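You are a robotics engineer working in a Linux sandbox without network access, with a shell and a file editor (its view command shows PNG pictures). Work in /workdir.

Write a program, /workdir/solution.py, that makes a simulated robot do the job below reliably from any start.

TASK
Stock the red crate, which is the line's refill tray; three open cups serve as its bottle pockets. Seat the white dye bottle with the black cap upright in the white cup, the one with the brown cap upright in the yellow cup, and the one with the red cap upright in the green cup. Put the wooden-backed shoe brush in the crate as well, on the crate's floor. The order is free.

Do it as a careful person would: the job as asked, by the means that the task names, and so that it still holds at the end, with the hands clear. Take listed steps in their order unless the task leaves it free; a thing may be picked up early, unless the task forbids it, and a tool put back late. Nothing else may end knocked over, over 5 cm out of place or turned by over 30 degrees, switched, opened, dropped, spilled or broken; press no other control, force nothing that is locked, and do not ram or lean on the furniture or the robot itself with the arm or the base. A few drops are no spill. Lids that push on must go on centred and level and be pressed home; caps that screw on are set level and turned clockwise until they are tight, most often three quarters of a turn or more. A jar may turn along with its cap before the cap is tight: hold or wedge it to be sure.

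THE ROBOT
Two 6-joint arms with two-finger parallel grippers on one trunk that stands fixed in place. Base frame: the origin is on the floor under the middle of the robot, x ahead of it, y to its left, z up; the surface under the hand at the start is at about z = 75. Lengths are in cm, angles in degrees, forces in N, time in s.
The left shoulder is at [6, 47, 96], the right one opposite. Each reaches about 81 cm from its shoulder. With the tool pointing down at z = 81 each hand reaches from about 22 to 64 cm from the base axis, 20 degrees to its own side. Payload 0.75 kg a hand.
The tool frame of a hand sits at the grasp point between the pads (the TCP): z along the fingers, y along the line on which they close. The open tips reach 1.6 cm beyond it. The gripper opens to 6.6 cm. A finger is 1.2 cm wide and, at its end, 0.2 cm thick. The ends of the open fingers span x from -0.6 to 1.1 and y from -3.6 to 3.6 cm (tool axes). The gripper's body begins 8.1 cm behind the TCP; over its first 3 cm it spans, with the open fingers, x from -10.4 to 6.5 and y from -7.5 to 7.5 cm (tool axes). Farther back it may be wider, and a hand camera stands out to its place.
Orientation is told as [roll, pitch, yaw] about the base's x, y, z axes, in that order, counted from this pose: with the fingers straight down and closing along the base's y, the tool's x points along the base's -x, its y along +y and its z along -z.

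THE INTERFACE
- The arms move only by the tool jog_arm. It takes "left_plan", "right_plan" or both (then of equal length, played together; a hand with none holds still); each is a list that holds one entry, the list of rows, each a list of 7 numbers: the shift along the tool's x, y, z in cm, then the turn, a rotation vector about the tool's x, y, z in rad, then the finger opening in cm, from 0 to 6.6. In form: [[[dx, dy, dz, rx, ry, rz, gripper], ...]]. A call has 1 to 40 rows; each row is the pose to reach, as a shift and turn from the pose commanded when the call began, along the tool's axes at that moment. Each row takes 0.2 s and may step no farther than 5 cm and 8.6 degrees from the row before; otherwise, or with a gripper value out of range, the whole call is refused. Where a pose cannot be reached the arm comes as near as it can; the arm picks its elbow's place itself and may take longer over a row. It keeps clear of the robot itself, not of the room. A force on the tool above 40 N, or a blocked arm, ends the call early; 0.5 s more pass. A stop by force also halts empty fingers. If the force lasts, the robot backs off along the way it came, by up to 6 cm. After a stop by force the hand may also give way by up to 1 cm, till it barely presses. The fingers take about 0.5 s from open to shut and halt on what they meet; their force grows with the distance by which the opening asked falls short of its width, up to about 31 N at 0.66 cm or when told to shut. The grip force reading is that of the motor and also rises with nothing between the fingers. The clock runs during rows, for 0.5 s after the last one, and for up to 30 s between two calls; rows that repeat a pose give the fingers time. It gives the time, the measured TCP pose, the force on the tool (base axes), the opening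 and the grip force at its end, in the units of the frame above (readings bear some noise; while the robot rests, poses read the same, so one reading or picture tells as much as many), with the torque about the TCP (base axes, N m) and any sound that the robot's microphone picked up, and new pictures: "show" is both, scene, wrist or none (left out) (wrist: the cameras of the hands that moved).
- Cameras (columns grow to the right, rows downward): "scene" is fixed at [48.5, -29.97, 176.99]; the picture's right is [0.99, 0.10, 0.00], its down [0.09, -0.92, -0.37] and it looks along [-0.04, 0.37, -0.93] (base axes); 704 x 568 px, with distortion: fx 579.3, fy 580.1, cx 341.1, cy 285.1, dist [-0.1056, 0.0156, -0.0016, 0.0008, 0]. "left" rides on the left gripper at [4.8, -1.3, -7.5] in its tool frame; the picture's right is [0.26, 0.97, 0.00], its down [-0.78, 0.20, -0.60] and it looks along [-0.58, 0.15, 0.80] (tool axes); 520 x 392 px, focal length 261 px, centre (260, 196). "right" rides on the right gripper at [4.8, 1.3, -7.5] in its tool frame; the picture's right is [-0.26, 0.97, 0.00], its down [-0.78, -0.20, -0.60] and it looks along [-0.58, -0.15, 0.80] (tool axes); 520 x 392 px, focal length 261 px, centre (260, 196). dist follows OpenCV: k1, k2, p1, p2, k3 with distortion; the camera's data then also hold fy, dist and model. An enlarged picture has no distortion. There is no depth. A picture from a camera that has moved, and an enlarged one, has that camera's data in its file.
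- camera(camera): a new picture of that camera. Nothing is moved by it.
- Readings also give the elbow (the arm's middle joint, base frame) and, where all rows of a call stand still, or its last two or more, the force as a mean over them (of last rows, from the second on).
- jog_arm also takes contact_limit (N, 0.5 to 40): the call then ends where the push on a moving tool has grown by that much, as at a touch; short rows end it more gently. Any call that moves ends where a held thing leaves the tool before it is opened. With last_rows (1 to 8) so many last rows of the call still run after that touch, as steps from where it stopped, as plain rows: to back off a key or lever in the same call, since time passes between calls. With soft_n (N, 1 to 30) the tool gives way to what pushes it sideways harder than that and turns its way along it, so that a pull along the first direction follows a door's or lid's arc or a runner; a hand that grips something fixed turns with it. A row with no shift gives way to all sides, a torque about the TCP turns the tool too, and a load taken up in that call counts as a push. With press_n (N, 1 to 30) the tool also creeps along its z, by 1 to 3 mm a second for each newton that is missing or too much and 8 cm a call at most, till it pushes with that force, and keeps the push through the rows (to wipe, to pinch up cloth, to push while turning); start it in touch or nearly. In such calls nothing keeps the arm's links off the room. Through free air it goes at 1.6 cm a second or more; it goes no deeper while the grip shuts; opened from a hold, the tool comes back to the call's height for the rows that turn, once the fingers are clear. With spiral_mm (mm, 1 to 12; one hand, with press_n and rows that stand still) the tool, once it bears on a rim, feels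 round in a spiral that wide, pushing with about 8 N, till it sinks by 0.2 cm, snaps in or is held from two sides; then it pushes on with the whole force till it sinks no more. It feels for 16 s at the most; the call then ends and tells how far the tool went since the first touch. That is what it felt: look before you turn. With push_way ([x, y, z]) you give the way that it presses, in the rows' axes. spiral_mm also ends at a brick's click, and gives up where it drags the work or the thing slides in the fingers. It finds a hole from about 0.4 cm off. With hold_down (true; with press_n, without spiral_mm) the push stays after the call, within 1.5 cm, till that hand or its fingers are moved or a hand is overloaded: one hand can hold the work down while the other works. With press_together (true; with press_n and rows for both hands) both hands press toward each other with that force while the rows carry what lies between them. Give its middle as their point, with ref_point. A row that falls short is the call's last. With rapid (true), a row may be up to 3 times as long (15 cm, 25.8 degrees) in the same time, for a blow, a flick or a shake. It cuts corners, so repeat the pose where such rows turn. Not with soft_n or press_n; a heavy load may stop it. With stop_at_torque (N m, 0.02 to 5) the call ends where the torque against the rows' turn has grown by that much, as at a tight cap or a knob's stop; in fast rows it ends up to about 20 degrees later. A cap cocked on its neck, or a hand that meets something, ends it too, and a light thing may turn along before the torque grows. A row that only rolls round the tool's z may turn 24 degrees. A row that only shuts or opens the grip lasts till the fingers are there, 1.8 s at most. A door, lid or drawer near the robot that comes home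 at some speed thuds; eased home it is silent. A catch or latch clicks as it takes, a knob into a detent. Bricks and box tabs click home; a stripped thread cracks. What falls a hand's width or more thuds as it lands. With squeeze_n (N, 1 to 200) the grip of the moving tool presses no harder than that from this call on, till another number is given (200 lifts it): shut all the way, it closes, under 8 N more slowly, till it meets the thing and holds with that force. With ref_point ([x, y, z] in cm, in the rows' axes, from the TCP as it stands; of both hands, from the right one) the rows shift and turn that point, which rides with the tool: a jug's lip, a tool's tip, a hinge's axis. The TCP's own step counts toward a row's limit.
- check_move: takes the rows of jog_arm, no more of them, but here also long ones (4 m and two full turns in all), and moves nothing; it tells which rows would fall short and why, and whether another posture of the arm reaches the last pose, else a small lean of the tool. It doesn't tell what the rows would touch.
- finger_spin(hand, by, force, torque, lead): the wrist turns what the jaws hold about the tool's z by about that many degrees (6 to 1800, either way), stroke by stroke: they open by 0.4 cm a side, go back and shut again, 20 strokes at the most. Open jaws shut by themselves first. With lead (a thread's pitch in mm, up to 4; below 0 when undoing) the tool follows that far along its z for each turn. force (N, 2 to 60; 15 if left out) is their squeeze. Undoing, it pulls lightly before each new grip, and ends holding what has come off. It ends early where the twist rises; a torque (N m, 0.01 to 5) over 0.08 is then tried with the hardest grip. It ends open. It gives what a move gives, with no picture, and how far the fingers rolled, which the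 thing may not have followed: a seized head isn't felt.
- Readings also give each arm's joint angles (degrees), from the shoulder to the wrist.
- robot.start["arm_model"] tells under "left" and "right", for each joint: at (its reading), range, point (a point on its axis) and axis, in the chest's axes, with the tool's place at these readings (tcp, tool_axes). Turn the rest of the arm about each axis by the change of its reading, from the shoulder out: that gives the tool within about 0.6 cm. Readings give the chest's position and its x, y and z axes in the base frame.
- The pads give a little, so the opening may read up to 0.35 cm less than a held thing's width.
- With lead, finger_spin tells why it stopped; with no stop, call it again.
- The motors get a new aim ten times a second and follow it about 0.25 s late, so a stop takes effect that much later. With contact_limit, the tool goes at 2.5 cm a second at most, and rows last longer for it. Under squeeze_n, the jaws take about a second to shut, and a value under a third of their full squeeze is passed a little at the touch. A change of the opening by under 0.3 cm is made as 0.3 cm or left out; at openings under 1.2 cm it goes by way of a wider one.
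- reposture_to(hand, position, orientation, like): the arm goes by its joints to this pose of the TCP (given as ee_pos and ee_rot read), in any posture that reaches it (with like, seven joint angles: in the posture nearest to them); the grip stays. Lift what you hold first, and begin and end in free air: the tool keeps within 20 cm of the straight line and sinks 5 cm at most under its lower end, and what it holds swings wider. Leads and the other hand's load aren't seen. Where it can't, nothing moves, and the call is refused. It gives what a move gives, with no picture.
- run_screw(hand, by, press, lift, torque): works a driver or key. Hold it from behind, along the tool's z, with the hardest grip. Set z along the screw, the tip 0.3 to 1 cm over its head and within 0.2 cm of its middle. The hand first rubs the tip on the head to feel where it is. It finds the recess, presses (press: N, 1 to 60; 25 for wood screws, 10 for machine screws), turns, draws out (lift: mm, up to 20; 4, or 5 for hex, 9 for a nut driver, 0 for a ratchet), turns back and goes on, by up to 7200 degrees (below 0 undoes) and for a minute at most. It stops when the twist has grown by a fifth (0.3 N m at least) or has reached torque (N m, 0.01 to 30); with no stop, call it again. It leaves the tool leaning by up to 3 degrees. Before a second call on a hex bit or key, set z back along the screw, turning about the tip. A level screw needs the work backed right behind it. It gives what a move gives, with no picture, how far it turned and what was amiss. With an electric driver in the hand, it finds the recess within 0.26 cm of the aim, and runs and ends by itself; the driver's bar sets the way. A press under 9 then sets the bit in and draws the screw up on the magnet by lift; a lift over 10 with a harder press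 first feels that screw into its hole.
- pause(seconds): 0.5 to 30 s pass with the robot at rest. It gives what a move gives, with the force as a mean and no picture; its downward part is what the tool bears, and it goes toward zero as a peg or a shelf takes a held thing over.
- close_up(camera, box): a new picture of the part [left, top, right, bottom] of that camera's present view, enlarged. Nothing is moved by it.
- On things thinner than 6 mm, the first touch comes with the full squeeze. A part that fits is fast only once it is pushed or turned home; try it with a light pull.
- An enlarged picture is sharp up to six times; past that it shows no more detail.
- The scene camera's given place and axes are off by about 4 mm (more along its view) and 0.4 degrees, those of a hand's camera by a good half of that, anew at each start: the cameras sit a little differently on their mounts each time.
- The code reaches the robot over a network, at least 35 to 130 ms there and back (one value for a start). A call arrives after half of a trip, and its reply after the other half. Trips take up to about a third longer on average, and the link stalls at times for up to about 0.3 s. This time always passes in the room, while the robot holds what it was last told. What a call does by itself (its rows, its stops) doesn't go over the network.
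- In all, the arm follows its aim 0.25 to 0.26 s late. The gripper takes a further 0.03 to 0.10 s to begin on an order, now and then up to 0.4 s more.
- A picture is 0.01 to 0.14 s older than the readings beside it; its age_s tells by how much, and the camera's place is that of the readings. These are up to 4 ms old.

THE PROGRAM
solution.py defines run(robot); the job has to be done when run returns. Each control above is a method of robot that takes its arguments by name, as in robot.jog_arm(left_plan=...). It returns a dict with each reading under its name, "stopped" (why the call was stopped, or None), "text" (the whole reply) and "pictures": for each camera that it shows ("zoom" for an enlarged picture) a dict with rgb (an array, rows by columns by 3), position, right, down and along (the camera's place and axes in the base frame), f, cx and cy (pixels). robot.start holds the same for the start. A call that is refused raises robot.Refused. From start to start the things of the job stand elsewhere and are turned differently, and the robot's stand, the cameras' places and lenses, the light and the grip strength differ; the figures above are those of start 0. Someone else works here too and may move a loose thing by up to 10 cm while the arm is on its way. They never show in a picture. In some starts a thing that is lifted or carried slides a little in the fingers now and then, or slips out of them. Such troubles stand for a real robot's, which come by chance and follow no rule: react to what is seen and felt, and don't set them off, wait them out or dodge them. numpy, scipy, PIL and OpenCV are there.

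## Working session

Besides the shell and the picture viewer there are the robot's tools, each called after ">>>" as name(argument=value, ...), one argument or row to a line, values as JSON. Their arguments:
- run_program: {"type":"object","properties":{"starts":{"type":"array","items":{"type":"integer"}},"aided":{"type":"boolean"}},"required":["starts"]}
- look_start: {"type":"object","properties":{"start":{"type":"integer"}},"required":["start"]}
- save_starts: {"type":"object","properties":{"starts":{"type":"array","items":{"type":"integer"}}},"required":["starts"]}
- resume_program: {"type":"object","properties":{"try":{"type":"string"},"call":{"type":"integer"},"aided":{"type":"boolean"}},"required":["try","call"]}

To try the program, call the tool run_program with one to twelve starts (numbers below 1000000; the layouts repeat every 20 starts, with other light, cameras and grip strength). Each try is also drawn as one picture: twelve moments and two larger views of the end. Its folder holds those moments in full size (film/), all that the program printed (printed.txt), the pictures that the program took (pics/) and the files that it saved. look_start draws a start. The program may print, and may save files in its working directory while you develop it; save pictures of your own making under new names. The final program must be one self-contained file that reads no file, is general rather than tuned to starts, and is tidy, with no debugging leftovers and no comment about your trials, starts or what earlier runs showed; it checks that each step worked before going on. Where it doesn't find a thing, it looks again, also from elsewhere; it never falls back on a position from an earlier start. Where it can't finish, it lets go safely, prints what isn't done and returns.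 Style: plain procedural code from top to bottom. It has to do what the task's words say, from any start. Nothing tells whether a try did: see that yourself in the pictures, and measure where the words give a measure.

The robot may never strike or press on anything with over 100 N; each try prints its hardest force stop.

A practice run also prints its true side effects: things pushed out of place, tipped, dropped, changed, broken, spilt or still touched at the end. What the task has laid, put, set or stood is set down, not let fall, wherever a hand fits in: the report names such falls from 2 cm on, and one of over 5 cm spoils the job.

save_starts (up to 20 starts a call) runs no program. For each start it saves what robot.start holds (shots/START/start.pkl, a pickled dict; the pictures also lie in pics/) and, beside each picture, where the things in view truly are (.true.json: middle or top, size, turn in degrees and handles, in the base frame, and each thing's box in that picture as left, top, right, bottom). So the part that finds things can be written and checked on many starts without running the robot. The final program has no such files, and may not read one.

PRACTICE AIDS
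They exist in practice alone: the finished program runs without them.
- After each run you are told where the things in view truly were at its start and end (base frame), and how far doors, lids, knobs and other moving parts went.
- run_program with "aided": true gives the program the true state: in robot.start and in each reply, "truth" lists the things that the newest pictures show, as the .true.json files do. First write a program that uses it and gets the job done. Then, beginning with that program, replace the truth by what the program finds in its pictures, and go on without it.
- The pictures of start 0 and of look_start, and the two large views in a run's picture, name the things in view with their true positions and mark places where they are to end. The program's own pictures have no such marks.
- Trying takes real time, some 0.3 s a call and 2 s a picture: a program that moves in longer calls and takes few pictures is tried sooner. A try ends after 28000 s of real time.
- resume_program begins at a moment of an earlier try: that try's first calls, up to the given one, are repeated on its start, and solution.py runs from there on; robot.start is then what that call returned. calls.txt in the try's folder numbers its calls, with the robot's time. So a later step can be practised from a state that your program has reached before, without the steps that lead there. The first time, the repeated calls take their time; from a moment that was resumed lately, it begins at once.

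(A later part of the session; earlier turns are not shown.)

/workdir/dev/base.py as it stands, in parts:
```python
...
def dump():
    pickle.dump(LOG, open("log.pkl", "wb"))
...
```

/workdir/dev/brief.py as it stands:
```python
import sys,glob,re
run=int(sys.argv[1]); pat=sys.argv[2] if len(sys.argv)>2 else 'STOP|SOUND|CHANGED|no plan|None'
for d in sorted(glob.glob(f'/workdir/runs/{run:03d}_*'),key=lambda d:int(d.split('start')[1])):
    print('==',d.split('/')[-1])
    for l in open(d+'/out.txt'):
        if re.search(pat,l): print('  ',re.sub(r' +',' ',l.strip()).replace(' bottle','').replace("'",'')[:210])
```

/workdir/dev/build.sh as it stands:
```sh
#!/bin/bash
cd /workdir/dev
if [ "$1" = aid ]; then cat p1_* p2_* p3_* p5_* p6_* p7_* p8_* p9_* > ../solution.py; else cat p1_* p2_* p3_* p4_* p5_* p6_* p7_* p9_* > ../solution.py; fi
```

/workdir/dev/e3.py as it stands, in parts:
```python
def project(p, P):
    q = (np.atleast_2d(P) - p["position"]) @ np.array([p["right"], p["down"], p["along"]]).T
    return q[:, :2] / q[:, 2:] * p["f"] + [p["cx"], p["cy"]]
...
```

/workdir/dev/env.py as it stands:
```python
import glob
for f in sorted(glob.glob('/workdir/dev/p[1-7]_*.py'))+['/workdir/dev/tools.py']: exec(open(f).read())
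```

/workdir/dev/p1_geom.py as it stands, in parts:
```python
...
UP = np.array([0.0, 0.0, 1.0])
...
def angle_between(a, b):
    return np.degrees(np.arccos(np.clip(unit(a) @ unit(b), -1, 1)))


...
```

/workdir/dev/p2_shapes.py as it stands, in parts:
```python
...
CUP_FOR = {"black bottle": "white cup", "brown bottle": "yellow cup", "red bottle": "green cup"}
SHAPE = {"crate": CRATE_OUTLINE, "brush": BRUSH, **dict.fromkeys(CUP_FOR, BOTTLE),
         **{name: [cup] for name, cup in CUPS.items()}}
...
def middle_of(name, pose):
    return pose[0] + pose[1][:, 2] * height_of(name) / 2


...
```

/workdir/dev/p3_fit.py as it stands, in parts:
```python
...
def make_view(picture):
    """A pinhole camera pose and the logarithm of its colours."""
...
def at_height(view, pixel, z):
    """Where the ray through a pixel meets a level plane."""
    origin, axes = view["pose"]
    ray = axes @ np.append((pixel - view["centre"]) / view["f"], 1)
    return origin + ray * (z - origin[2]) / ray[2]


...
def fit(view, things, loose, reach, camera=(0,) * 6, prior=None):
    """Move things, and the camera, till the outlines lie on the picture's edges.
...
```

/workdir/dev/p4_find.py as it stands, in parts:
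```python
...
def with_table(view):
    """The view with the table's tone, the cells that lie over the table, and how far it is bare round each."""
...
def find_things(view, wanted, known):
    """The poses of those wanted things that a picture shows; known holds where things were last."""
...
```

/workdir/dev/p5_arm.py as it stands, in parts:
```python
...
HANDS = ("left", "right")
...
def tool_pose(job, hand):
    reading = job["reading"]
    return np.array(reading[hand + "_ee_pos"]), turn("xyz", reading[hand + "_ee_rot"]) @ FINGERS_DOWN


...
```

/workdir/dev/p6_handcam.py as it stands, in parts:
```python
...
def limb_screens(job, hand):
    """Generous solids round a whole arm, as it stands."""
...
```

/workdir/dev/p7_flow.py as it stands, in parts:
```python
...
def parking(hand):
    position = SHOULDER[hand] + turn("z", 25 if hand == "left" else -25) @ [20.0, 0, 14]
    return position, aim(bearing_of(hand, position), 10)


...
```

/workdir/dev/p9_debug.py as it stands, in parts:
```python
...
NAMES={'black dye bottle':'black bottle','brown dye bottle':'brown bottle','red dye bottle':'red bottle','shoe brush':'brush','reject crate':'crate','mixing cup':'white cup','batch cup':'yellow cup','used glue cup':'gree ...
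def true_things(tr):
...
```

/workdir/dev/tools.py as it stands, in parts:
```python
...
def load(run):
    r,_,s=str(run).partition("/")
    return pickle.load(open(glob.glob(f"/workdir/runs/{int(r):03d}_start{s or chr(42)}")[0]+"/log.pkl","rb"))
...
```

>>> run_program(
  starts=[23,26,30,32],
  aided=true,
)

```text
start 23: the program ran to its end; ended at 679 s after 399 calls; force stops 8, the hardest at 40 N; side effects: none; picture: runs/023_start23/film.png
truly, at the start (base frame, cm): black dye bottle middle [36.0, 31.0, 82.4], turned -90.0 degrees; mix cup top [50.0, 16.0, 75.8], turned -90.0 degrees; brown dye bottle middle [49.0, 31.0, 82.4], turned -90.0 degrees; mixed cup top [50.0, 5.0, 75.8], turned -90.0 degrees; red dye bottle middle [33.0, -21.0, 82.4], turned -90.0 degrees; dirty cup top [50.0, -6.0, 75.8], turned -90.0 degrees; shoe brush middle [50.0, -22.0, 76.9], turned 0.0 degrees; reject crate middle [44.0, 5.0, 80.0], turned -90.0 degrees; red dye bottle cap middle [33.0, -21.0, 89.2], turned -90.0 degrees; black dye bottle cap middle [36.0, 31.0, 89.2], turned -90.0 degrees; brown dye bottle cap middle [49.0, 31.0, 89.2], turned -90.0 degrees; used glue cup middle [50.0, -6.0, 79.4], turned -90.0 degrees; batch cup middle [50.0, 5.0, 79.9], turned -90.0 degrees; mixing cup middle [50.0, 16.0, 79.9], turned -90.0 degrees
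truly, at the end (base frame, cm): black dye bottle middle [37.1, 16.2, 83.2], turned -27.0 degrees; brown dye bottle middle [50.1, 4.6, 83.2], turned 94.0 degrees; red dye bottle middle [49.9, -6.2, 83.2], turned -147.0 degrees; shoe brush middle [38.9, -1.7, 77.3], turned 89.0 degrees; reject crate middle [44.2, 4.6, 80.0], turned -91.0 degrees; outsole middle [40.3, -48.0, 78.6], turned -86.0 degrees; outsole middle [40.3, -47.1, 77.3], turned -90.0 degrees; pattern board middle [46.0, -51.0, 75.8], turned -88.0 degrees; outsole middle [52.3, -50.9, 78.6], turned -79.0 degrees; outsole middle [52.4, -50.0, 77.3], turned -82.0 degrees
Done: the three bottles stand in their cups and the brush lies in the crate.

start 26: the program ran to its end; ended at 757 s after 372 calls; force stops 0; side effects: dye brown was dropped, not set down; picture: runs/023_start26/film.png
truly, at the start (base frame, cm): black dye bottle middle [46.0, 31.0, 82.4], turned -90.0 degrees; mix cup top [60.0, 16.0, 75.8], turned -90.0 degrees; brown dye bottle middle [59.0, 31.0, 82.4], turned -90.0 degrees; mixed cup top [60.0, 5.0, 75.8], turned -90.0 degrees; red dye bottle middle [43.0, -21.0, 82.4], turned -90.0 degrees; dirty cup top [60.0, -6.0, 75.8], turned -90.0 degrees; shoe brush middle [60.0, -22.0, 76.9], turned 0.0 degrees; reject crate middle [54.0, 5.0, 80.0], turned -90.0 degrees; red dye bottle cap middle [43.0, -21.0, 89.2], turned -90.0 degrees; black dye bottle cap middle [46.0, 31.0, 89.2], turned -90.0 degrees; brown dye bottle cap middle [59.0, 31.0, 89.2], turned -90.0 degrees; used glue cup middle [60.0, -6.0, 79.4], turned -90.0 degrees; batch cup middle [60.0, 5.0, 79.9], turned -90.0 degrees; mixing cup middle [60.0, 16.0, 79.9], turned -90.0 degrees
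truly, at the end (base frame, cm): black dye bottle middle [61.9, 15.4, 83.2], turned -37.0 degrees; brown dye bottle middle [60.4, 20.0, 92.1], turned -100.0 degrees; mixed cup top [60.0, 5.0, 75.8], turned -90.0 degrees; red dye bottle middle [60.2, -5.6, 83.2], turned -41.0 degrees; shoe brush middle [48.8, -4.3, 77.3], turned 97.0 degrees; reject crate middle [53.9, 5.0, 80.0], turned -90.0 degrees; outsole middle [50.3, -48.0, 78.6], turned -86.0 degrees; outsole middle [50.3, -47.0, 77.3], turned -90.0 degrees
Not done: the brown bottle is not in the yellow cup.

start 30: the program ran to its end; ended at 450 s after 226 calls; force stops 5, the hardest at 40 N; side effects: dye red tipped; dye red was dropped, not set down; dye black was dropped, not set down; dye brown was dropped, not set down; picture: runs/023_start30/film.png
truly, at the start (base frame, cm): black dye bottle middle [36.0, 31.0, 82.4], turned -90.0 degrees; mix cup top [50.0, 16.0, 75.8], turned -90.0 degrees; brown dye bottle middle [49.0, 31.0, 82.4], turned -90.0 degrees; mixed cup top [50.0, 5.0, 75.8], turned -90.0 degrees; red dye bottle middle [33.0, -21.0, 82.4], turned -90.0 degrees; dirty cup top [50.0, -6.0, 75.8], turned -90.0 degrees; shoe brush middle [50.0, -22.0, 76.9], turned 0.0 degrees; reject crate middle [44.0, 5.0, 80.0], turned -90.0 degrees; red dye bottle cap middle [33.0, -21.0, 89.2], turned -90.0 degrees; black dye bottle cap middle [36.0, 31.0, 89.2], turned -90.0 degrees; brown dye bottle cap middle [49.0, 31.0, 89.2], turned -90.0 degrees; mixing cup middle [50.0, 16.0, 79.9], turned -90.0 degrees; used glue cup middle [50.0, -6.0, 79.4], turned -90.0 degrees; batch cup middle [50.0, 5.0, 79.9], turned -90.0 degrees
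truly, at the end (base frame, cm): black dye bottle middle [49.8, 15.8, 83.2], turned -125.0 degrees; mix cup top [50.0, 16.0, 75.8], turned -90.0 degrees; brown dye bottle middle [49.9, 6.2, 83.2], turned 66.0 degrees; mixed cup top [49.6, 6.9, 75.8], turned -90.0 degrees; red dye bottle middle [50.3, -6.0, 86.2], turned 168.0 degrees; dirty cup top [50.5, -2.0, 76.2], turned -59.0 degrees; shoe brush middle [38.4, 1.6, 77.3], turned -91.0 degrees; reject crate middle [44.0, 5.0, 80.0], turned -90.0 degrees; outsole middle [40.3, -48.0, 78.6], turned -86.0 degrees; outsole middle [40.3, -47.0, 77.3], turned -90.0 degrees; pattern board middle [46.0, -51.0, 75.8], turned -88.0 degrees; outsole middle [52.3, -50.9, 78.6], turned -79.0 degrees; outsole middle [52.3, -50.0, 77.3], turned -82.0 degrees
Not done: the red bottle is not in the green cup.

start 32: the program ran to its end; ended at 859 s after 456 calls; force stops 0; side effects: mix cup tipped; dye brown tipped; dye brown was dropped, not set down; picture: runs/023_start32/film.png
truly, at the start (base frame, cm): black dye bottle middle [36.0, 31.0, 82.4], turned -90.0 degrees; mix cup top [50.0, 16.0, 75.8], turned -90.0 degrees; brown dye bottle middle [49.0, 31.0, 82.4], turned -90.0 degrees; mixed cup top [50.0, 5.0, 75.8], turned -90.0 degrees; red dye bottle middle [33.0, -21.0, 82.4], turned -90.0 degrees; dirty cup top [50.0, -6.0, 75.8], turned -90.0 degrees; shoe brush middle [50.0, -22.0, 76.9], turned 0.0 degrees; reject crate middle [44.0, 5.0, 80.0], turned -90.0 degrees; red dye bottle cap middle [33.0, -21.0, 89.2], turned -90.0 degrees; black dye bottle cap middle [36.0, 31.0, 89.2], turned -90.0 degrees; brown dye bottle cap middle [49.0, 31.0, 89.2], turned -90.0 degrees; mixing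 cup middle [50.0, 16.0, 79.9], turned -90.0 degrees; used glue cup middle [50.0, -6.0, 79.4], turned -90.0 degrees; batch cup middle [50.0, 5.0, 79.9], turned -90.0 degrees; outsole middle [40.4, -47.0, 77.3], turned -90.0 degrees; outsole middle [40.4, -48.0, 78.6], turned -86.0 degrees
truly, at the end (base frame, cm): black dye bottle middle [52.6, 39.4, 82.4], turned 11.0 degrees; mix cup top [46.9, 6.3, 79.4], turned -33.0 degrees; brown dye bottle middle [50.4, 13.0, 78.5], turned 148.0 degrees; mixed cup top [49.5, -0.2, 75.8], turned -107.0 degrees; red dye bottle middle [49.6, -8.2, 83.2], turned -21.0 degrees; shoe brush middle [39.1, -1.3, 77.3], turned -91.0 degrees; reject crate middle [44.0, 5.1, 80.0], turned -90.0 degrees; outsole middle [40.4, -48.0, 78.6], turned -86.0 degrees; outsole middle [40.4, -47.0, 77.3], turned -90.0 degrees; black dye bottle cap middle [52.6, 39.4, 89.2], turned 11.0 degrees; pattern board middle [46.0, -51.0, 75.8], turned -88.0 degrees; outsole middle [52.3, -50.9, 78.6], turned -79.0 degrees; outsole middle [52.4, -50.0, 77.3], turned -82.0 degrees
Not done: the black bottle is not in the white cup.
Not done: the brown bottle is not in the yellow cup.
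```

```bash
cd /workdir; dev/build.sh; python3 dev/brief.py 23 'DROP|STOP|SHORT|no plan|DISTURBED|MISSING|let go|plan' | cut -c1-110
```

```text
== 023_start23
   4 12s plan brush across -2.95 right [ 29.42 50.27 78.6 -0. 0. -29.44] (array([38.78, -1.53, 75.4 ]), 90)
   35 72s plan black cap -0.5 left [-28.84 33.61 89.97 -30. 0. 0. ] (array([49.81, 15.63, 75.8 ]), 0)
   49 97s DROP black 0.58 [ 0.24 18.66 16.07]
   54 108s MISSING [black]
   58 120s plan black hinge 1.31 left [-21.25 58.25 78.64 0.6 -25.88 19.93] None
   81 143s plan black hinge 1.29 left [-21.37 58.35 78.64 0.9 -25.87 19.24] None
   101 167s STOP stopped in row 4 (left hand): the force on the tool passed its limit at 40 N (the readings ar
   102 168s STOP stopped in row 4 (left hand): the force on the tool passed its limit at 40 N (the readings ar
   104 169s let go black [52.8 36. 75. ]
   105 171s STOP stopped in row 4 (left hand): the force on the tool passed its limit at 40 N (the readings ar
   106 172s STOP stopped in row 5 (left hand): the force on the tool passed its limit at 40 N (the readings ar
   106 172s let go black [52.8 36. 75. ]
   107 174s STOP stopped in row 5 (left hand): the force on the tool passed its limit at 40 N (the readings ar
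   108 176s STOP stopped in row 4 (left hand): the force on the tool passed its limit at 40 N (the readings ar
   108 176s let go black [24. 4.8 75. ]
   109 177s STOP stopped in row 5 (left hand): the force on the tool passed its limit at 40 N (the readings ar
   110 179s STOP stopped in row 6 (left hand): the force on the tool passed its limit at 40 N (the readings ar
   116 192s plan black hinge 0.95 left [-20.77 56.74 78.66 -8. -22.7 20.01] None
   135 220s let go black [40.8 33.6 75. ]
   144 237s plan brown hinge -1.15 left [19.64 25.46 78.74 -0. 0. 52.73] None
   158 261s let go brown [31.2 36. 75. ]
   167 284s plan brown cap -0.5 left [-20.95 27.26 89.97 -30. 0. 0. ] (array([49.81, 4.02, 75.8 ]), 0)
   183 310s DROP brown 0.71 [ 3.05 11.51 15.6 ]
   188 321s MISSING [brown]
   192 333s plan brown body -1.26 left [-40.17 51.36 78.49 0. -0. 17.07] (array([48.26, 36.56, 77.79]), -23)
   205 348s let go brown [48.26 36.56 77.79]
   214 366s plan brown hinge -1.44 left [-17.4 57.44 78.74 0. 0. -9.65] None
   237 392s plan red cap -0.5 right [ 43.78 36.73 89.97 -30. -0. -0. ] (array([49.85, -6.68, 75.8 ]), 1)
   255 426s DROP red 0.54 [ -2.31 -17.96 16.05]
   260 437s plan red hinge -1.02 right [19.78 42.72 78.74 -0. 0. 71.3 ] None
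   274 464s let go red [ 36. -24. 75.]
   283 483s plan red cap -0.5 right [ 37.4 36.76 89.97 -30. -0. -0. ] (array([49.85, -6.68, 75.8 ]), 1)
   314 539s plan black cap 1.0 left [-20.06 36.62 89.82 -45. 0. 0. ] (array([36.92, 16.69, 75.8 ]), 0)
   345 588s plan brown hinge -0.29 left [-17.2 57.48 78.72 2.08 -11.82 -10.05] None
   360 615s let go brown [43.2 33.6 75. ]
   369 630s plan brown cap 1.0 left [-19.23 39. 89.82 -45. 0. 0. ] (array([49.85, 4.21, 75.8 ]), 0)
== 023_start26
   4 12s plan brush across -2.13 right [ 25.95 55.98 78.6 0. -0. -25.78] (array([48.76, -3.71, 75.4 ]), 90)
   37 71s plan black cap -0.5 left [-22.6 42.62 89.97 -30. 0. 0. ] (array([59.73, 15.45, 75.8 ]), 0)
   53 97s DROP black 0.76 [ 2.93 15.24 15.6 ]
   58 108s plan black hinge 1.85 left [-37.46 49.38 79.04 25.13 -6.41 -55.31] None
   78 140s let go black [33.6 12. 75. ]
   87 159s plan black cap 1.73 left [-51.91 44.65 89.93 -35. -0. -0. ] (array([61.47, 14.4 , 75.8 ]), 1)
   120 211s plan brown cap 1.0 left [-17.44 54.64 89.82 -45. 0. 0. ] (array([59.61, 4.47, 75.8 ]), 0)
   136 237s DROP brown 0.56 [ 7.08 12.95 15.75]
   141 248s plan brown cap 1.0 left [-24.35 60.49 90.22 -45. 0. 0. ] (array([59.6 , 4.47, 75.8 ]), -1)
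   152 275s plan brown cap 1.0 left [-24.35 60.49 90.22 -45. 0. 0. ] (array([59.59, 4.48, 75.8 ]), 0)
   163 301s plan brown cap 2.5 left [-24.35 60.34 90.03 -60. 0. 0. ] (array([59.6 , 4.48, 75.8 ]), 0)
   173 327s plan red cap 0.5 right [ 34.65 44.23 89.88 -40. 0. 0. ] (array([59.8, -6.4, 75.8]), 1)
   189 352s DROP red 0.39 [ -5.55 -21.4 15.71]
   194 363s plan red hinge 0.82 right [ 24.52 66.04 78.66 -23.17 -1.22 -34.7 ] None
   208 390s let go red [ 40.8 -28.8 75. ]
   217 407s plan red cap 0.5 right [ 26.91 39.84 89.88 -40. -0. -0. ] (array([59.8, -6.4, 75.8]), 1)
   250 458s plan brown cap 2.5 left [-24.34 60.35 90.03 -60. 0. 0. ] (array([59.6 , 4.51, 75.8 ]), -1)
   261 484s plan brown cap 1.5 left [-24.34 60.7 90.37 -30. 0. 0. ] (array([55.2, 31.2, 75. ]), 0)
   268 499s plan brown cap 1.5 left [-24.29 60.86 90.37 -30. 0. 0. ] (array([55.2, 31.2, 75. ]), 0)
   274 513s plan brown cap 1.5 left [-24.24 61.2 90.37 -30. 0. 0. ] (array([55.2, 31.2, 75. ]), 0)
   281 528s plan brown cap 1.5 left [-24.16 61.29 90.37 -30. 0. 0. ] (array([55.2, 31.2, 75. ]), 0)
   288 543s plan brown cap 2.07 left [-24.08 61.14 90.09 -55. 0. 0. ] (array([59.63, 4.51, 75.8 ]), 0)
   298 569s plan brown cap 2.06 left [-24.08 61.15 90.09 -55. 0. 0. ] (array([59.65, 4.51, 75.8 ]), -1)
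   309 596s plan brown cap 3.51 left [-23.82 61.31 90.22 -42.12 -17.57 -18.46] (array([59.64, 4.52, 75.8 ]), 0
   320 623s plan brown cap 3.51 left [-23.82 61.31 90.22 -42.12 -17.57 -18.46] (array([59.64, 4.5 , 75.8 ]), 0
   330 649s plan brown cap 4.42 left [-24.37 61.26 90.16 -47.14 19.1 16.89] (array([59.64, 4.51, 75.8 ]), -1)
   341 676s plan brown cap 4.42 left [-24.34 61.29 90.16 -47.14 19.1 16.89] (array([59.61, 4.49, 75.8 ]), 0)
   352 704s plan brown cap 1.52 left [-24.05 61.23 90.16 -50. 0. 0. ] (array([59.61, 4.54, 75.8 ]), -1)
   362 730s plan brown cap 1.52 left [-24.05 61.23 90.16 -50. 0. 0. ] (array([59.59, 4.53, 75.8 ]), 0)
== 023_start30
   4 13s plan brush across -2.9 right [ 31.12 49.99 78.6 0. -0. -31.16] (array([37.85, -0.36, 75.4 ]), -90)
   37 82s plan black cap -0.5 left [-27.96 32.1 89.97 -30. 0. 0. ] (array([48.77, 16.78, 75.8 ]), 0)
   53 108s DROP black 0.48 [-1.68 20.23 15.64]
   58 120s plan black hinge -0.94 left [ 6. 34.27 78.74 -0. 0. 84.48] None
   70 147s let go black [50.4 45.6 75. ]
   79 164s plan black cap -0.5 left [ -1.34 43.42 89.97 -30. 0. 0. ] (array([48.77, 16.78, 75.8 ]), 0)
   106 213s plan brown cap -0.5 left [-20.09 44. 89.97 -30. 0. 0. ] (array([48.85, 5.7 , 75.8 ]), 0)
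   120 239s DROP brown 0.61 [ 7.12 10.94 15.59]
   125 251s plan brown hinge 1.47 left [-19.73 64.92 78.66 -23.85 -2.8 83.7 ] None
   135 272s STOP stopped in row 10 (left hand): the force on the tool passed its limit at 40 N (the readings a
   136 274s STOP stopped in row 6 (left hand): the force on the tool passed its limit at 40 N (the readings ar
   138 275s let go brown [50.4 36. 75. ]
   139 277s STOP stopped in row 5 (left hand): the force on the tool passed its limit at 40 N (the readings ar
   141 281s STOP stopped in row 2 (left hand): the force on the tool passed its limit at 40 N (the readings ar
   142 282s STOP stopped in row 4 (left hand): the force on the tool passed its limit at 40 N (the readings ar
   142 282s let go brown [50.4 36. 75. ]
   152 306s plan brown hinge -0.91 left [-0.94 43.81 78.74 -0. 0. 88.2 ] None
   166 333s let go brown [38.4 40.8 75. ]
   175 352s plan brown cap -0.5 left [-10.32 31.81 89.97 -30. 0. 0. ] (array([48.81, 5.7 , 75.8 ]), 0)
   203 403s plan red cap -0.24 right [ 46.02 36.75 89.97 -30. 0. 0. ] (array([48.83, -5.18, 75.8 ]), 0)
   219 430s DROP red 0.59 [ -0.52 -18.59 15.63]
   223 441s no plan red [ 43. -10.8 78.19] [0.77 0.63 0. ]
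   224 441s no plan red [ 42.94 -10.73 78.19] [0.78 0.63 0. ]
== 023_start32
   4 12s plan brush across -2.84 right [ 29.35 50.45 78.6 -0. -0. -29.7 ] (array([39.24, -1.36, 75.4 ]), -91)
   37 81s plan black cap -0.5 left [-27.9 33.99 89.97 -30. 0. 0. ] (array([50.3 , 15.79, 75.8 ]), 1)
   51 106s STOP stopped in row 13 (left hand): the held thing left the tool; the commanded pose is now the mea
   56 116s plan black hinge -1.09 left [ 1.88 39.21 78.74 -0. 0. 60.79] None
   68 138s STOP stopped in row 19 (left hand): the held thing left the tool; the commanded pose is now the mea
   73 146s MISSING [black]
   77 158s plan black cap -0.5 left [ 3.42 37.62 89.97 -30. 0. 0. ] (array([50.3 , 15.79, 75.8 ]), 0)
   91 177s STOP stopped in row 6 (left hand): the held thing left the tool; the commanded pose is now the meas
   97 188s plan black cap -0.5 left [ 4.54 37.05 89.97 -30. 0. 0. ] (array([50.3 , 15.79, 75.8 ]), 0)
   113 214s DROP black 0.5 [ 4.93 30.8 15.45]
   118 224s MISSING [black]
   120 232s MISSING [black]
   122 235s MISSING [black]
   125 242s MISSING [black]
   129 248s plan brown cap -0.5 left [-21.43 45.96 89.97 -30. -0. -0. ] (array([50.3 , 4.69, 75.8 ]), 2)
   145 271s DROP brown 0.66 [ 6.77 9.42 15.39]
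   151 282s plan brown hinge -0.46 left [-22.55 51.5 79.08 -4.19 -19.57 102.33] None
   159 303s plan brown hinge -0.46 left [-22.52 51.52 79.08 -4.11 -19.59 102.11] None
   167 324s plan brown hinge -0.32 left [-22.7 51.57 79.13 -2.01 -9.8 101.67] None
   174 345s plan red cap -0.5 right [ 43.86 36.98 89.97 -30. -0. -0. ] (array([49.93, -8.52, 75.8 ]), 0)
   190 372s DROP red 0.54 [ -2.88 -19.46 16.93]
   195 384s plan red hinge -0.97 right [ 16.29 45.81 78.74 0. 0. -79.46] None
   207 408s STOP stopped in row 19 (right hand): the held thing left the tool; the commanded pose is now the m
   212 417s plan red cap -0.5 right [ 19.42 43.88 89.97 -30. -0. -0. ] (array([49.94, -8.52, 75.8 ]), 0)
   239 464s plan black hinge -0.7 left [-17.14 33.97 78.68 6.92 -18.81 69.38] None
   250 485s STOP stopped in row 8 (left hand): the held thing left the tool; the commanded pose is now the mea
   255 494s plan black hinge -0.72 left [-16.94 33.36 78.68 7.68 -18.52 66.99] None
   265 516s STOP stopped in row 13 (left hand): the held thing left the tool; the commanded pose is now the me
   270 524s plan black body -1.08 left [-8.45 35.52 78.09 0. -0. 60.81] (array([55.01, 44.38, 77.79]), 52)
   281 544s let go black [55.01 44.38 77.79]
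   290 560s plan black body -1.09 left [-11.32 46.04 78.09 0. -0. 59.51] (array([41.03, 46.43, 77.79]), 48)
   305 586s plan brown hinge -0.28 left [-22.7 51.56 79.13 -2.03 -9.79 101.77] None
   313 608s plan brown hinge 0.42 left [-22.75 51.37 79.11 -13.74 -7.4 -78.51] None
   321 628s plan brown hinge 0.4 left [-22.74 51.37 79.11 -13.74 -7.4 -78.53] None
   328 649s plan brown hinge 1.34 left [-22.89 51.49 79.12 -11.77 2.33 101.03] None
   336 671s plan black body -1.1 left [-11.23 45.94 78.09 0. -0. 59.24] (array([41.05, 46.41, 77.79]), 48)
   352 698s plan black body -1.1 left [-11.02 45.74 78.09 -0. 0. 58.53] (array([41.1 , 46.37, 77.79]), -132)
   365 718s let go black [41.1 46.37 77.79]
   374 736s plan black hinge -0.75 left [-23.34 28.1 78.68 8.52 -18.16 64.32] None
   385 761s let go black [50.4 38.4 75. ]
   394 779s plan black cap 0.5 left [-10.44 45.24 89.88 -40. 0. 0. ] (array([52.02, 9.53, 75.8 ]), 0)
   446 835s let go black [51.09 38.69 75. ]
```

```bash
cd /workdir; cat > /tmp/v.py <<'EOF'
exec(open('dev/env.py').read())
ims=[]
for run,k in (('23/26',140),('23/30',223),('23/23',53),('23/23',187),('23/32',150),('23/26',57)):
    D=load(run)
    while not (D['calls'][k][0]=='camera' and D['calls'][k][1]['camera']=='scene'): k-=1
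    c=D['calls'][k]; view=make_view(c[2]['pictures']['scene']); T=true_things(c[2]['truth'])
    print(run,k,[(t['name'],t['centre'],t['tilt']) for t in c[2]['truth'] if 'bottle' in t['name'] and 'cap' not in t['name'] and (t['tilt']>2 or t['centre'][2]>84)])
    u=project(view,T['crate'][0]+[0,3,5]).astype(int)
    im=view['rgb'][max(u[1]-150,0):,max(u[0]-130,0):][:300,:260,::-1].astype(np.uint8); im=cv2.resize(im,(520,600),interpolation=cv2.INTER_CUBIC); ims.append(im)
cv2.imwrite('my/a.png',np.vstack([np.hstack(ims[:3]),np.hstack(ims[3:])]))
EOF
python3 /tmp/v.py; ls -la runs/023*/log.pkl
```

```text
23/26 140 [('brown dye bottle', [59.6, 20.1, 92.1], 9)]
23/30 223 [('red dye bottle', [50.3, -6.0, 86.2], 86)]
23/23 53 [('black dye bottle', [53.6, 25.7, 77.8], 90), ('brown dye bottle', [28.0, 49.7, 77.8], 90)]
23/23 187 [('brown dye bottle', [45.6, 14.2, 78.3], 92)]
23/32 150 [('black dye bottle', [41.8, 42.4, 77.8], 90), ('brown dye bottle', [53.2, 17.4, 86.9], 95)]
23/26 57 [('black dye bottle', [45.1, 11.0, 78.2], 90)]
-rw-r--r-- 1 agent agent 113753254 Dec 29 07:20 runs/023_start23/log.pkl
-rw-r--r-- 1 agent agent 115033657 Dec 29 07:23 runs/023_start26/log.pkl
-rw-r--r-- 1 agent agent  67205520 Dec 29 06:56 runs/023_start30/log.pkl
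-rw-r--r-- 1 agent agent 134361585 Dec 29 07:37 runs/023_start32/log.pkl
```

View /workdir/my/a.png

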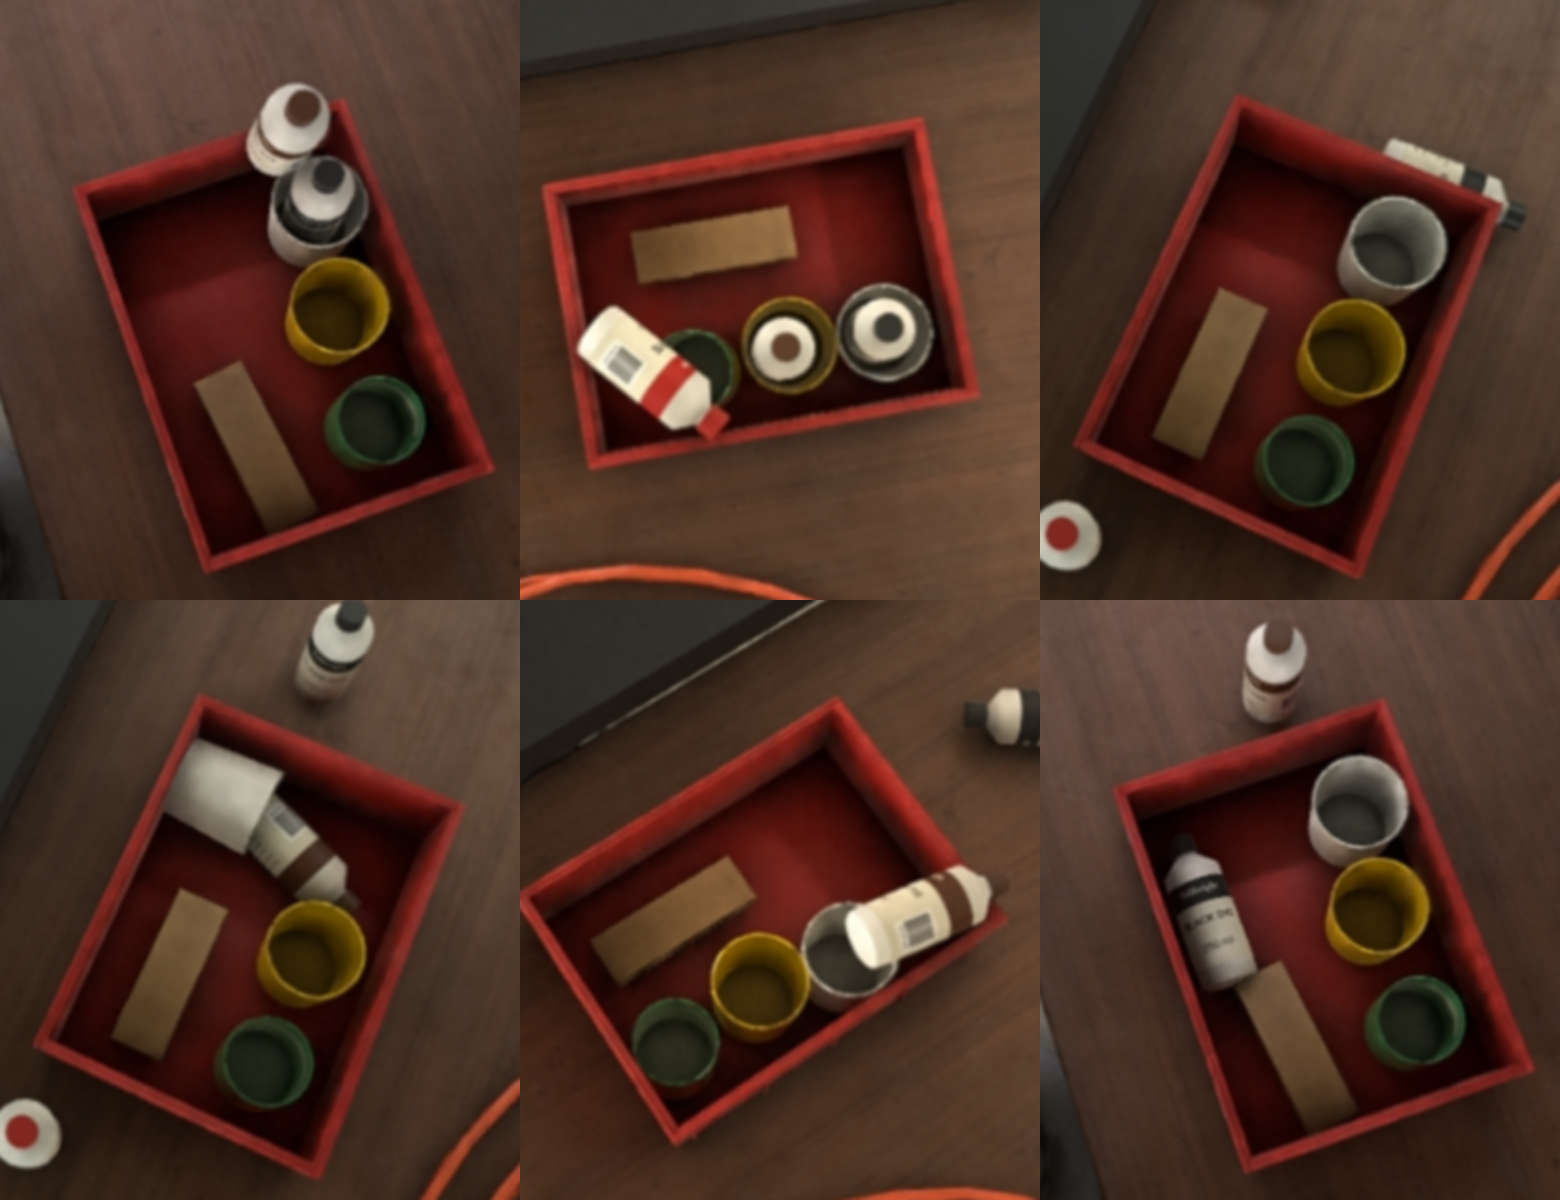

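```bash
cd /workdir; cat > /tmp/ex.py <<'EOF'
exec(open('dev/env.py').read())
# keep the survey pictures of the drop experiment in a small file
out=[]
for run in ('23/23','23/26','23/30','23/32','17/7','16/9','14/4','10/13'):
    D=load(run); last=None; prev=None
    for k,c in enumerate(D['calls']):
        if c[0]=='jog_arm': last=c[2]
        if c[0]=='camera' and c[1]['camera']=='scene' and last is not None:
            job={'reading':last}
            if all(np.linalg.norm(tool_pose(job,h)[0]-parking(h)[0])<5 for h in HANDS):
                key=str([np.round(t['centre']) for t in c[2]['truth'] if 'bottle' in t['name']])
                if key!=prev: out.append((run,k,c[2]['pictures']['scene'],c[2]['truth'],{x:last[x] for x in last if x not in('pictures','truth')}))
                prev=key
    del D
pickle.dump(out,open('my/surveys.pkl','wb')); print(len(out))
EOF
python3 /tmp/ex.py; cat > dev/perch.py <<'EOF'
exec(open('dev/env.py').read())
S=pickle.load(open('my/surveys.pkl','rb')); known={}; lastrun=None; LOG={}
def debug(*a,pose=None,**k):
    if pose: LOG[pose[0]]=a[2]
for run,k,pic,truth,reading in S:
    if run!=lastrun: known={}
    lastrun=run; view=with_table(make_view(pic)); job={'reading':reading}
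    view['screens']=limb_screens(job,'left')+limb_screens(job,'right')
    F=find_things(view,list(SHAPE),known); known={**known,**F}; line_=[]
    for t in truth:
        n=NAMES.get(t['name'])
        if n in CUP_FOR:
            if n not in F: line_.append(f"{n[:3]} MISSING({t['centre'][2]})"); continue
            others={m:p for m,p in known.items() if m!=n}
            pose=F[n]; mid=middle_of(n,pose)
            if len(sys.argv)>1:
                d=mid-t['centre']; line_.append(f"{n[:3]} z{t['centre'][2]} m{LOG[n]:.2f} d{np.linalg.norm(d):.1f} t{angle_between(pose[1][:,2],UP)-t['tilt']:.0f}"+('!!!' if np.linalg.norm(d)>2 else '')); continue
            res=[]
            for rise in (0,9):
                g=pose[0]+at_height(view,project(view,mid),mid[2]+rise)-mid,pose[1]
                T,m,_=fit(view,{**others,n:g},{n:(4,4,5,6,6,6)},5)
                res.append(f"{middle_of(n,T[n])[2]-mid[2]:.1f}/{m[n]:.2f}")
            line_.append(f"{n[:3]} true{t['centre'][2]-mid[2]:.1f} m{LOG[n]:.2f} "+' '.join(res))
    print(run,k,' | '.join(line_))
EOF
python3 dev/perch.py | cut -c1-170
```

```text
60
23/23 3 bla true-0.1 m0.80 -0.6/0.86 6.0/0.78 | bro true-0.1 m0.72 -0.7/0.84 6.4/0.67 | red true-0.2 m1.00 0.3/1.00 3.6/1.00
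23/23 34 bla true-0.1 m0.80 -0.6/0.88 6.0/0.76 | bro true-0.1 m0.72 -0.7/0.84 6.2/0.67 | red true-0.2 m1.00 0.3/1.00 3.6/1.00
23/23 53 bla MISSING(77.8) | bro true0.0 m0.96 -1.5/0.96 6.1/0.73 | red true-0.2 m1.00 0.3/1.00 3.6/1.00
23/23 115 bla true0.0 m1.00 -0.6/1.00 6.9/0.57 | bro true0.0 m0.96 -1.4/0.96 6.1/0.73 | red true-0.2 m1.00 0.3/1.00 3.6/1.00
23/23 143 bla true-0.1 m0.78 -0.6/0.86 6.8/0.74 | bro true0.0 m0.96 -1.4/0.96 6.1/0.73 | red true-0.2 m1.00 0.3/1.00 3.6/1.00
23/23 166 bla true-0.1 m0.80 -0.5/0.85 6.7/0.74 | bro true-0.1 m0.85 -0.4/0.90 6.2/0.78 | red true-0.2 m1.00 0.3/1.00 3.6/1.00
23/23 187 bla true-0.1 m0.78 -0.6/0.86 6.7/0.74 | bro MISSING(78.3) | red true-0.2 m1.00 0.3/1.00 3.6/1.00
23/23 213 bla true-0.1 m0.80 -0.6/0.88 6.8/0.76 | bro true0.0 m0.98 -0.5/0.98 4.1/0.80 | red true-0.2 m1.00 0.3/1.00 3.6/1.00
23/23 259 bla true-0.1 m0.81 -0.5/0.89 6.7/0.76 | bro true0.0 m0.98 -0.5/0.98 4.1/0.80 | red true0.0 m1.00 -0.2/1.00 2.3/0.96
23/23 282 bla true-0.1 m0.80 -0.6/0.88 6.8/0.76 | bro true0.0 m0.98 -0.5/0.98 3.9/0.80 | red true-0.2 m1.00 0.2/1.00 2.4/1.00
23/23 313 bla true-0.1 m0.80 -0.6/0.88 6.7/0.76 | bro true0.0 m0.98 -0.5/0.98 4.0/0.80 | red true-0.1 m1.00 0.1/1.00 2.0/1.00
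23/23 344 bla true0.2 m1.00 -0.2/1.00 4.2/0.88 | bro true0.0 m1.00 -0.5/1.00 3.5/0.83 | red true-0.2 m1.00 0.1/1.00 2.0/1.00
23/23 368 bla true0.2 m1.00 -0.2/1.00 4.3/0.86 | bro true-0.1 m0.76 -0.6/0.81 6.6/0.69 | red true-0.2 m1.00 0.1/1.00 2.0/1.00
23/23 399 bla true-0.1 m1.00 -0.4/1.00 4.2/0.86 | bro true-0.1 m1.00 -0.1/1.00 1.9/1.00 | red true-0.2 m1.00 0.1/1.00 2.0/1.00
23/26 3 bla true-0.1 m0.90 -0.6/0.90 4.6/0.86 | bro true-0.1 m0.90 -0.3/0.89 5.4/0.83 | red true-0.1 m1.00 -0.5/1.00 1.9/1.00
23/26 57 bla true0.0 m0.93 -0.0/1.00 3.7/0.79 | bro true-0.1 m0.91 -0.2/0.89 5.3/0.83 | red true-0.1 m1.00 -0.5/1.00 1.9/1.00
23/26 86 bla true-0.1 m1.00 -0.4/1.00 1.9/1.00 | bro true-0.1 m0.91 -0.3/0.89 5.5/0.81 | red true-0.1 m1.00 -0.5/1.00 1.9/1.00
23/26 119 bla true-0.1 m0.92 -0.7/0.92 6.2/0.83 | bro true-0.1 m0.90 -0.3/0.89 5.4/0.83 | red true-0.1 m1.00 -0.5/1.00 1.9/1.00
23/26 140 bla true-0.2 m0.95 0.3/0.94 3.7/0.93 | bro true9.1 m0.73 0.8/0.72 8.8/0.98 | red true-0.1 m1.00 -0.5/1.00 1.9/1.00
23/26 193 bla true-0.2 m0.95 0.3/0.94 3.8/0.91 | bro true9.1 m0.73 0.8/0.74 8.7/0.98 | red true0.0 m1.00 -0.1/1.00 1.2/1.00
23/26 216 bla true-0.2 m0.92 0.5/0.92 3.8/0.91 | bro true9.1 m0.73 0.7/0.74 8.7/0.99 | red true-0.1 m1.00 -0.6/0.98 1.6/1.00
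23/26 249 bla true-0.2 m0.91 0.5/0.92 3.8/0.91 | bro true9.1 m0.73 0.8/0.72 8.7/0.99 | red true-0.1 m1.00 -0.1/1.00 2.0/1.00
23/30 3 bla true-0.1 m0.99 0.0/0.99 4.0/0.99 | bro true-0.1 m1.00 -0.3/0.98 3.7/0.98 | red true-0.1 m1.00 -0.2/1.00 4.6/1.00
23/30 57 bla true0.0 m1.00 -0.8/1.00 5.6/0.81 | bro true-0.1 m0.98 -0.4/0.98 3.7/0.98 | red true-0.1 m1.00 -0.2/1.00 4.6/1.00
23/30 78 bla true-0.1 m0.99 0.1/0.98 4.3/0.96 | bro true-0.1 m0.98 -0.4/0.98 3.7/0.98 | red true-0.1 m1.00 -0.2/1.00 4.5/1.00
23/30 105 bla true-0.2 m1.00 0.0/1.00 4.4/1.00 | bro true-0.1 m1.00 -0.4/0.98 3.7/0.98 | red true-0.1 m1.00 -0.2/1.00 4.6/1.00
23/30 124 bla true-0.2 m1.00 0.0/1.00 4.4/1.00 | bro true0.0 m1.00 -0.6/1.00 3.5/0.96 | red true-0.1 m1.00 -0.2/1.00 4.6/1.00
23/30 151 bla true-0.2 m1.00 0.0/1.00 4.4/1.00 | bro true0.0 m0.98 -0.6/0.98 5.6/0.78 | red true-0.1 m1.00 -0.2/1.00 4.6/1.00
23/30 174 bla true-0.2 m1.00 0.0/1.00 4.3/1.00 | bro true-0.1 m1.00 0.1/1.00 4.0/0.98 | red true-0.1 m1.00 -0.2/1.00 4.6/1.00
23/30 201 bla true-0.2 m1.00 -0.1/1.00 4.3/1.00 | bro true-0.2 m1.00 1.1/1.00 5.0/1.00 | red true-0.1 m1.00 -0.2/1.00 4.6/1.00
23/30 223 bla true-0.1 m1.00 -0.1/1.00 4.4/1.00 | bro true-0.2 m1.00 1.2/1.00 5.1/1.00 | red true8.0 m0.79 5.6/1.00 8.6/1.00
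23/32 3 bla true-0.1 m0.93 0.2/0.93 6.3/0.89 | bro true-0.1 m0.89 -0.3/0.89 6.5/0.81 | red true-0.1 m1.00 0.3/1.00 4.0/1.00
23/32 55 bla true0.0 m0.93 -0.9/0.96 6.7/0.82 | bro true-0.1 m0.92 -0.1/0.92 5.6/0.85 | red true-0.1 m1.00 0.3/1.00 3.9/1.00
23/32 72 bla MISSING(82.4) | bro true-0.1 m0.96 0.1/0.96 5.5/0.90 | red true-0.1 m1.00 0.4/1.00 3.9/1.00
23/32 96 bla MISSING(82.4) | bro true-0.1 m0.96 0.2/0.96 5.5/0.90 | red true-0.1 m1.00 0.4/1.00 3.9/1.00
23/32 117 bla MISSING(82.2) | bro true-0.1 m0.97 -0.1/0.95 6.3/0.90 | red true-0.1 m1.00 0.4/1.00 3.9/1.00
23/32 149 bla true0.0 m1.00 -0.7/0.99 4.4/0.83 | bro MISSING(86.9) | red true-0.1 m1.00 0.3/1.00 3.9/1.00
23/32 194 bla true0.0 m1.00 -0.7/1.00 4.4/0.83 | bro true8.7 m0.73 0.5/0.73 8.4/0.98 | red true0.0 m1.00 0.5/1.00 3.2/0.98
23/32 211 bla true0.0 m1.00 -0.7/1.00 4.4/0.83 | bro true8.7 m0.73 0.5/0.73 8.4/1.00 | red true-0.1 m1.00 -0.2/1.00 3.6/1.00
23/32 238 bla true0.0 m1.00 -0.7/0.99 4.4/0.83 | bro true8.7 m0.73 0.5/0.73 8.2/1.00 | red true-0.2 m1.00 0.1/1.00 3.5/1.00
23/32 254 bla true0.0 m1.00 -0.5/1.00 3.9/0.87 | bro true8.7 m0.73 0.5/0.73 8.3/0.98 | red true-0.2 m1.00 0.1/1.00 3.6/1.00
23/32 269 bla true0.0 m0.99 -0.5/0.99 3.8/0.86 | bro true8.7 m0.73 0.5/0.73 8.2/1.00 | red true-0.1 m1.00 0.0/1.00 3.6/1.00
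23/32 289 bla true0.0 m0.98 -0.5/0.99 3.8/0.88 | bro true8.7 m0.73 0.5/0.73 8.3/1.00 | red true-0.1 m1.00 -0.0/1.00 3.6/1.00
23/32 373 bla true0.0 m1.00 -0.5/1.00 5.3/0.83 | bro true8.7 m0.73 0.5/0.74 8.3/0.98 | red true-0.1 m1.00 0.0/1.00 3.5/1.00
23/32 393 bla true-0.2 m0.99 0.1/0.97 6.0/0.93 | bro true8.7 m0.74 0.5/0.74 8.3/0.98 | red true-0.2 m1.00 0.0/1.00 3.5/1.00
23/32 456 bla true-0.1 m0.99 -0.1/0.96 6.3/0.94 | bro true0.3 m0.81 0.9/0.85 8.4/0.40 | red true-0.1 m1.00 -0.2/1.00 3.4/1.00
17/7 28 bla true-0.2 m1.00 0.0/0.99 7.6/0.76 | bro true0.0 m0.98 -0.6/0.98 3.2/0.82 | red true0.2 m0.95 -0.0/0.95 1.8/0.98
17/7 84 bla true-0.2 m0.97 0.1/0.97 7.2/0.69 | bro true-0.1 m0.96 -0.4/0.95 6.3/0.84 | red true0.3 m0.96 -0.1/0.96 1.7/0.98
17/7 117 bla true-0.2 m0.97 0.1/0.97 7.2/0.76 | bro true-0.2 m0.97 -0.0/1.00 2.3/0.95 | red true0.3 m0.95 -0.2/0.96 1.7/0.98
16/9 22 bla true-0.1 m0.95 -0.3/0.94 5.0/0.84 | bro true0.2 m0.91 0.1/0.98 3.8/0.96 | red true0.0 m0.99 -0.3/1.00 6.0/0.81
16/9 43 bla true-0.2 m0.94 -0.2/0.92 5.3/0.84 | bro true0.2 m0.91 0.2/0.98 3.8/0.96 | red true0.0 m1.00 0.2/1.00 2.3/1.00
16/9 64 bla true-0.2 m0.95 -0.3/0.95 4.8/0.85 | bro true0.2 m0.91 0.2/0.98 3.8/0.96 | red true-0.2 m1.00 0.5/1.00 3.8/1.00
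16/9 93 bla true-0.1 m0.95 -0.2/0.92 6.2/0.80 | bro true0.2 m0.89 0.2/0.95 3.8/0.96 | red true-0.1 m1.00 -0.3/1.00 2.8/1.00
14/4 3 bla true-0.1 m0.86 0.1/0.86 6.1/0.76 | bro true-0.1 m0.85 -0.1/0.85 6.5/0.71 | red true-0.2 m0.94 0.3/0.94 3.2/1.00
14/4 61 bla true-0.2 m1.00 0.1/1.00 4.4/0.94 | bro true-0.1 m0.86 -0.2/0.86 6.4/0.74 | red true-0.2 m0.96 0.2/0.96 2.8/0.98
14/4 91 bla true-0.2 m1.00 0.1/1.00 4.5/0.85 | bro true-0.2 m0.97 0.3/0.97 2.8/0.91 | red true-0.2 m0.94 0.2/0.94 3.4/0.98
14/4 117 bla true-0.1 m1.00 0.0/1.00 4.4/0.89 | bro true-0.2 m0.97 0.2/1.00 2.8/0.95 | red true-0.2 m1.00 0.4/1.00 2.0/1.00
10/13 3 bla true-0.1 m0.91 0.0/0.91 5.9/0.73 | bro true-0.2 m0.91 -0.0/0.92 5.2/0.87 | red true-0.2 m0.98 -0.1/0.98 1.9/0.98
10/13 63 bla true-0.2 m0.95 0.6/1.00 4.4/0.90 | bro true-0.2 m0.93 -0.1/0.93 5.6/0.78 | red true-0.2 m0.98 -0.1/0.98 1.9/0.98
10/13 93 bla true-0.2 m0.96 0.6/0.99 4.7/0.86 | bro true-0.2 m1.00 0.4/1.00 2.6/0.98 | red true-0.2 m0.98 -0.1/0.98 1.9/0.98
```

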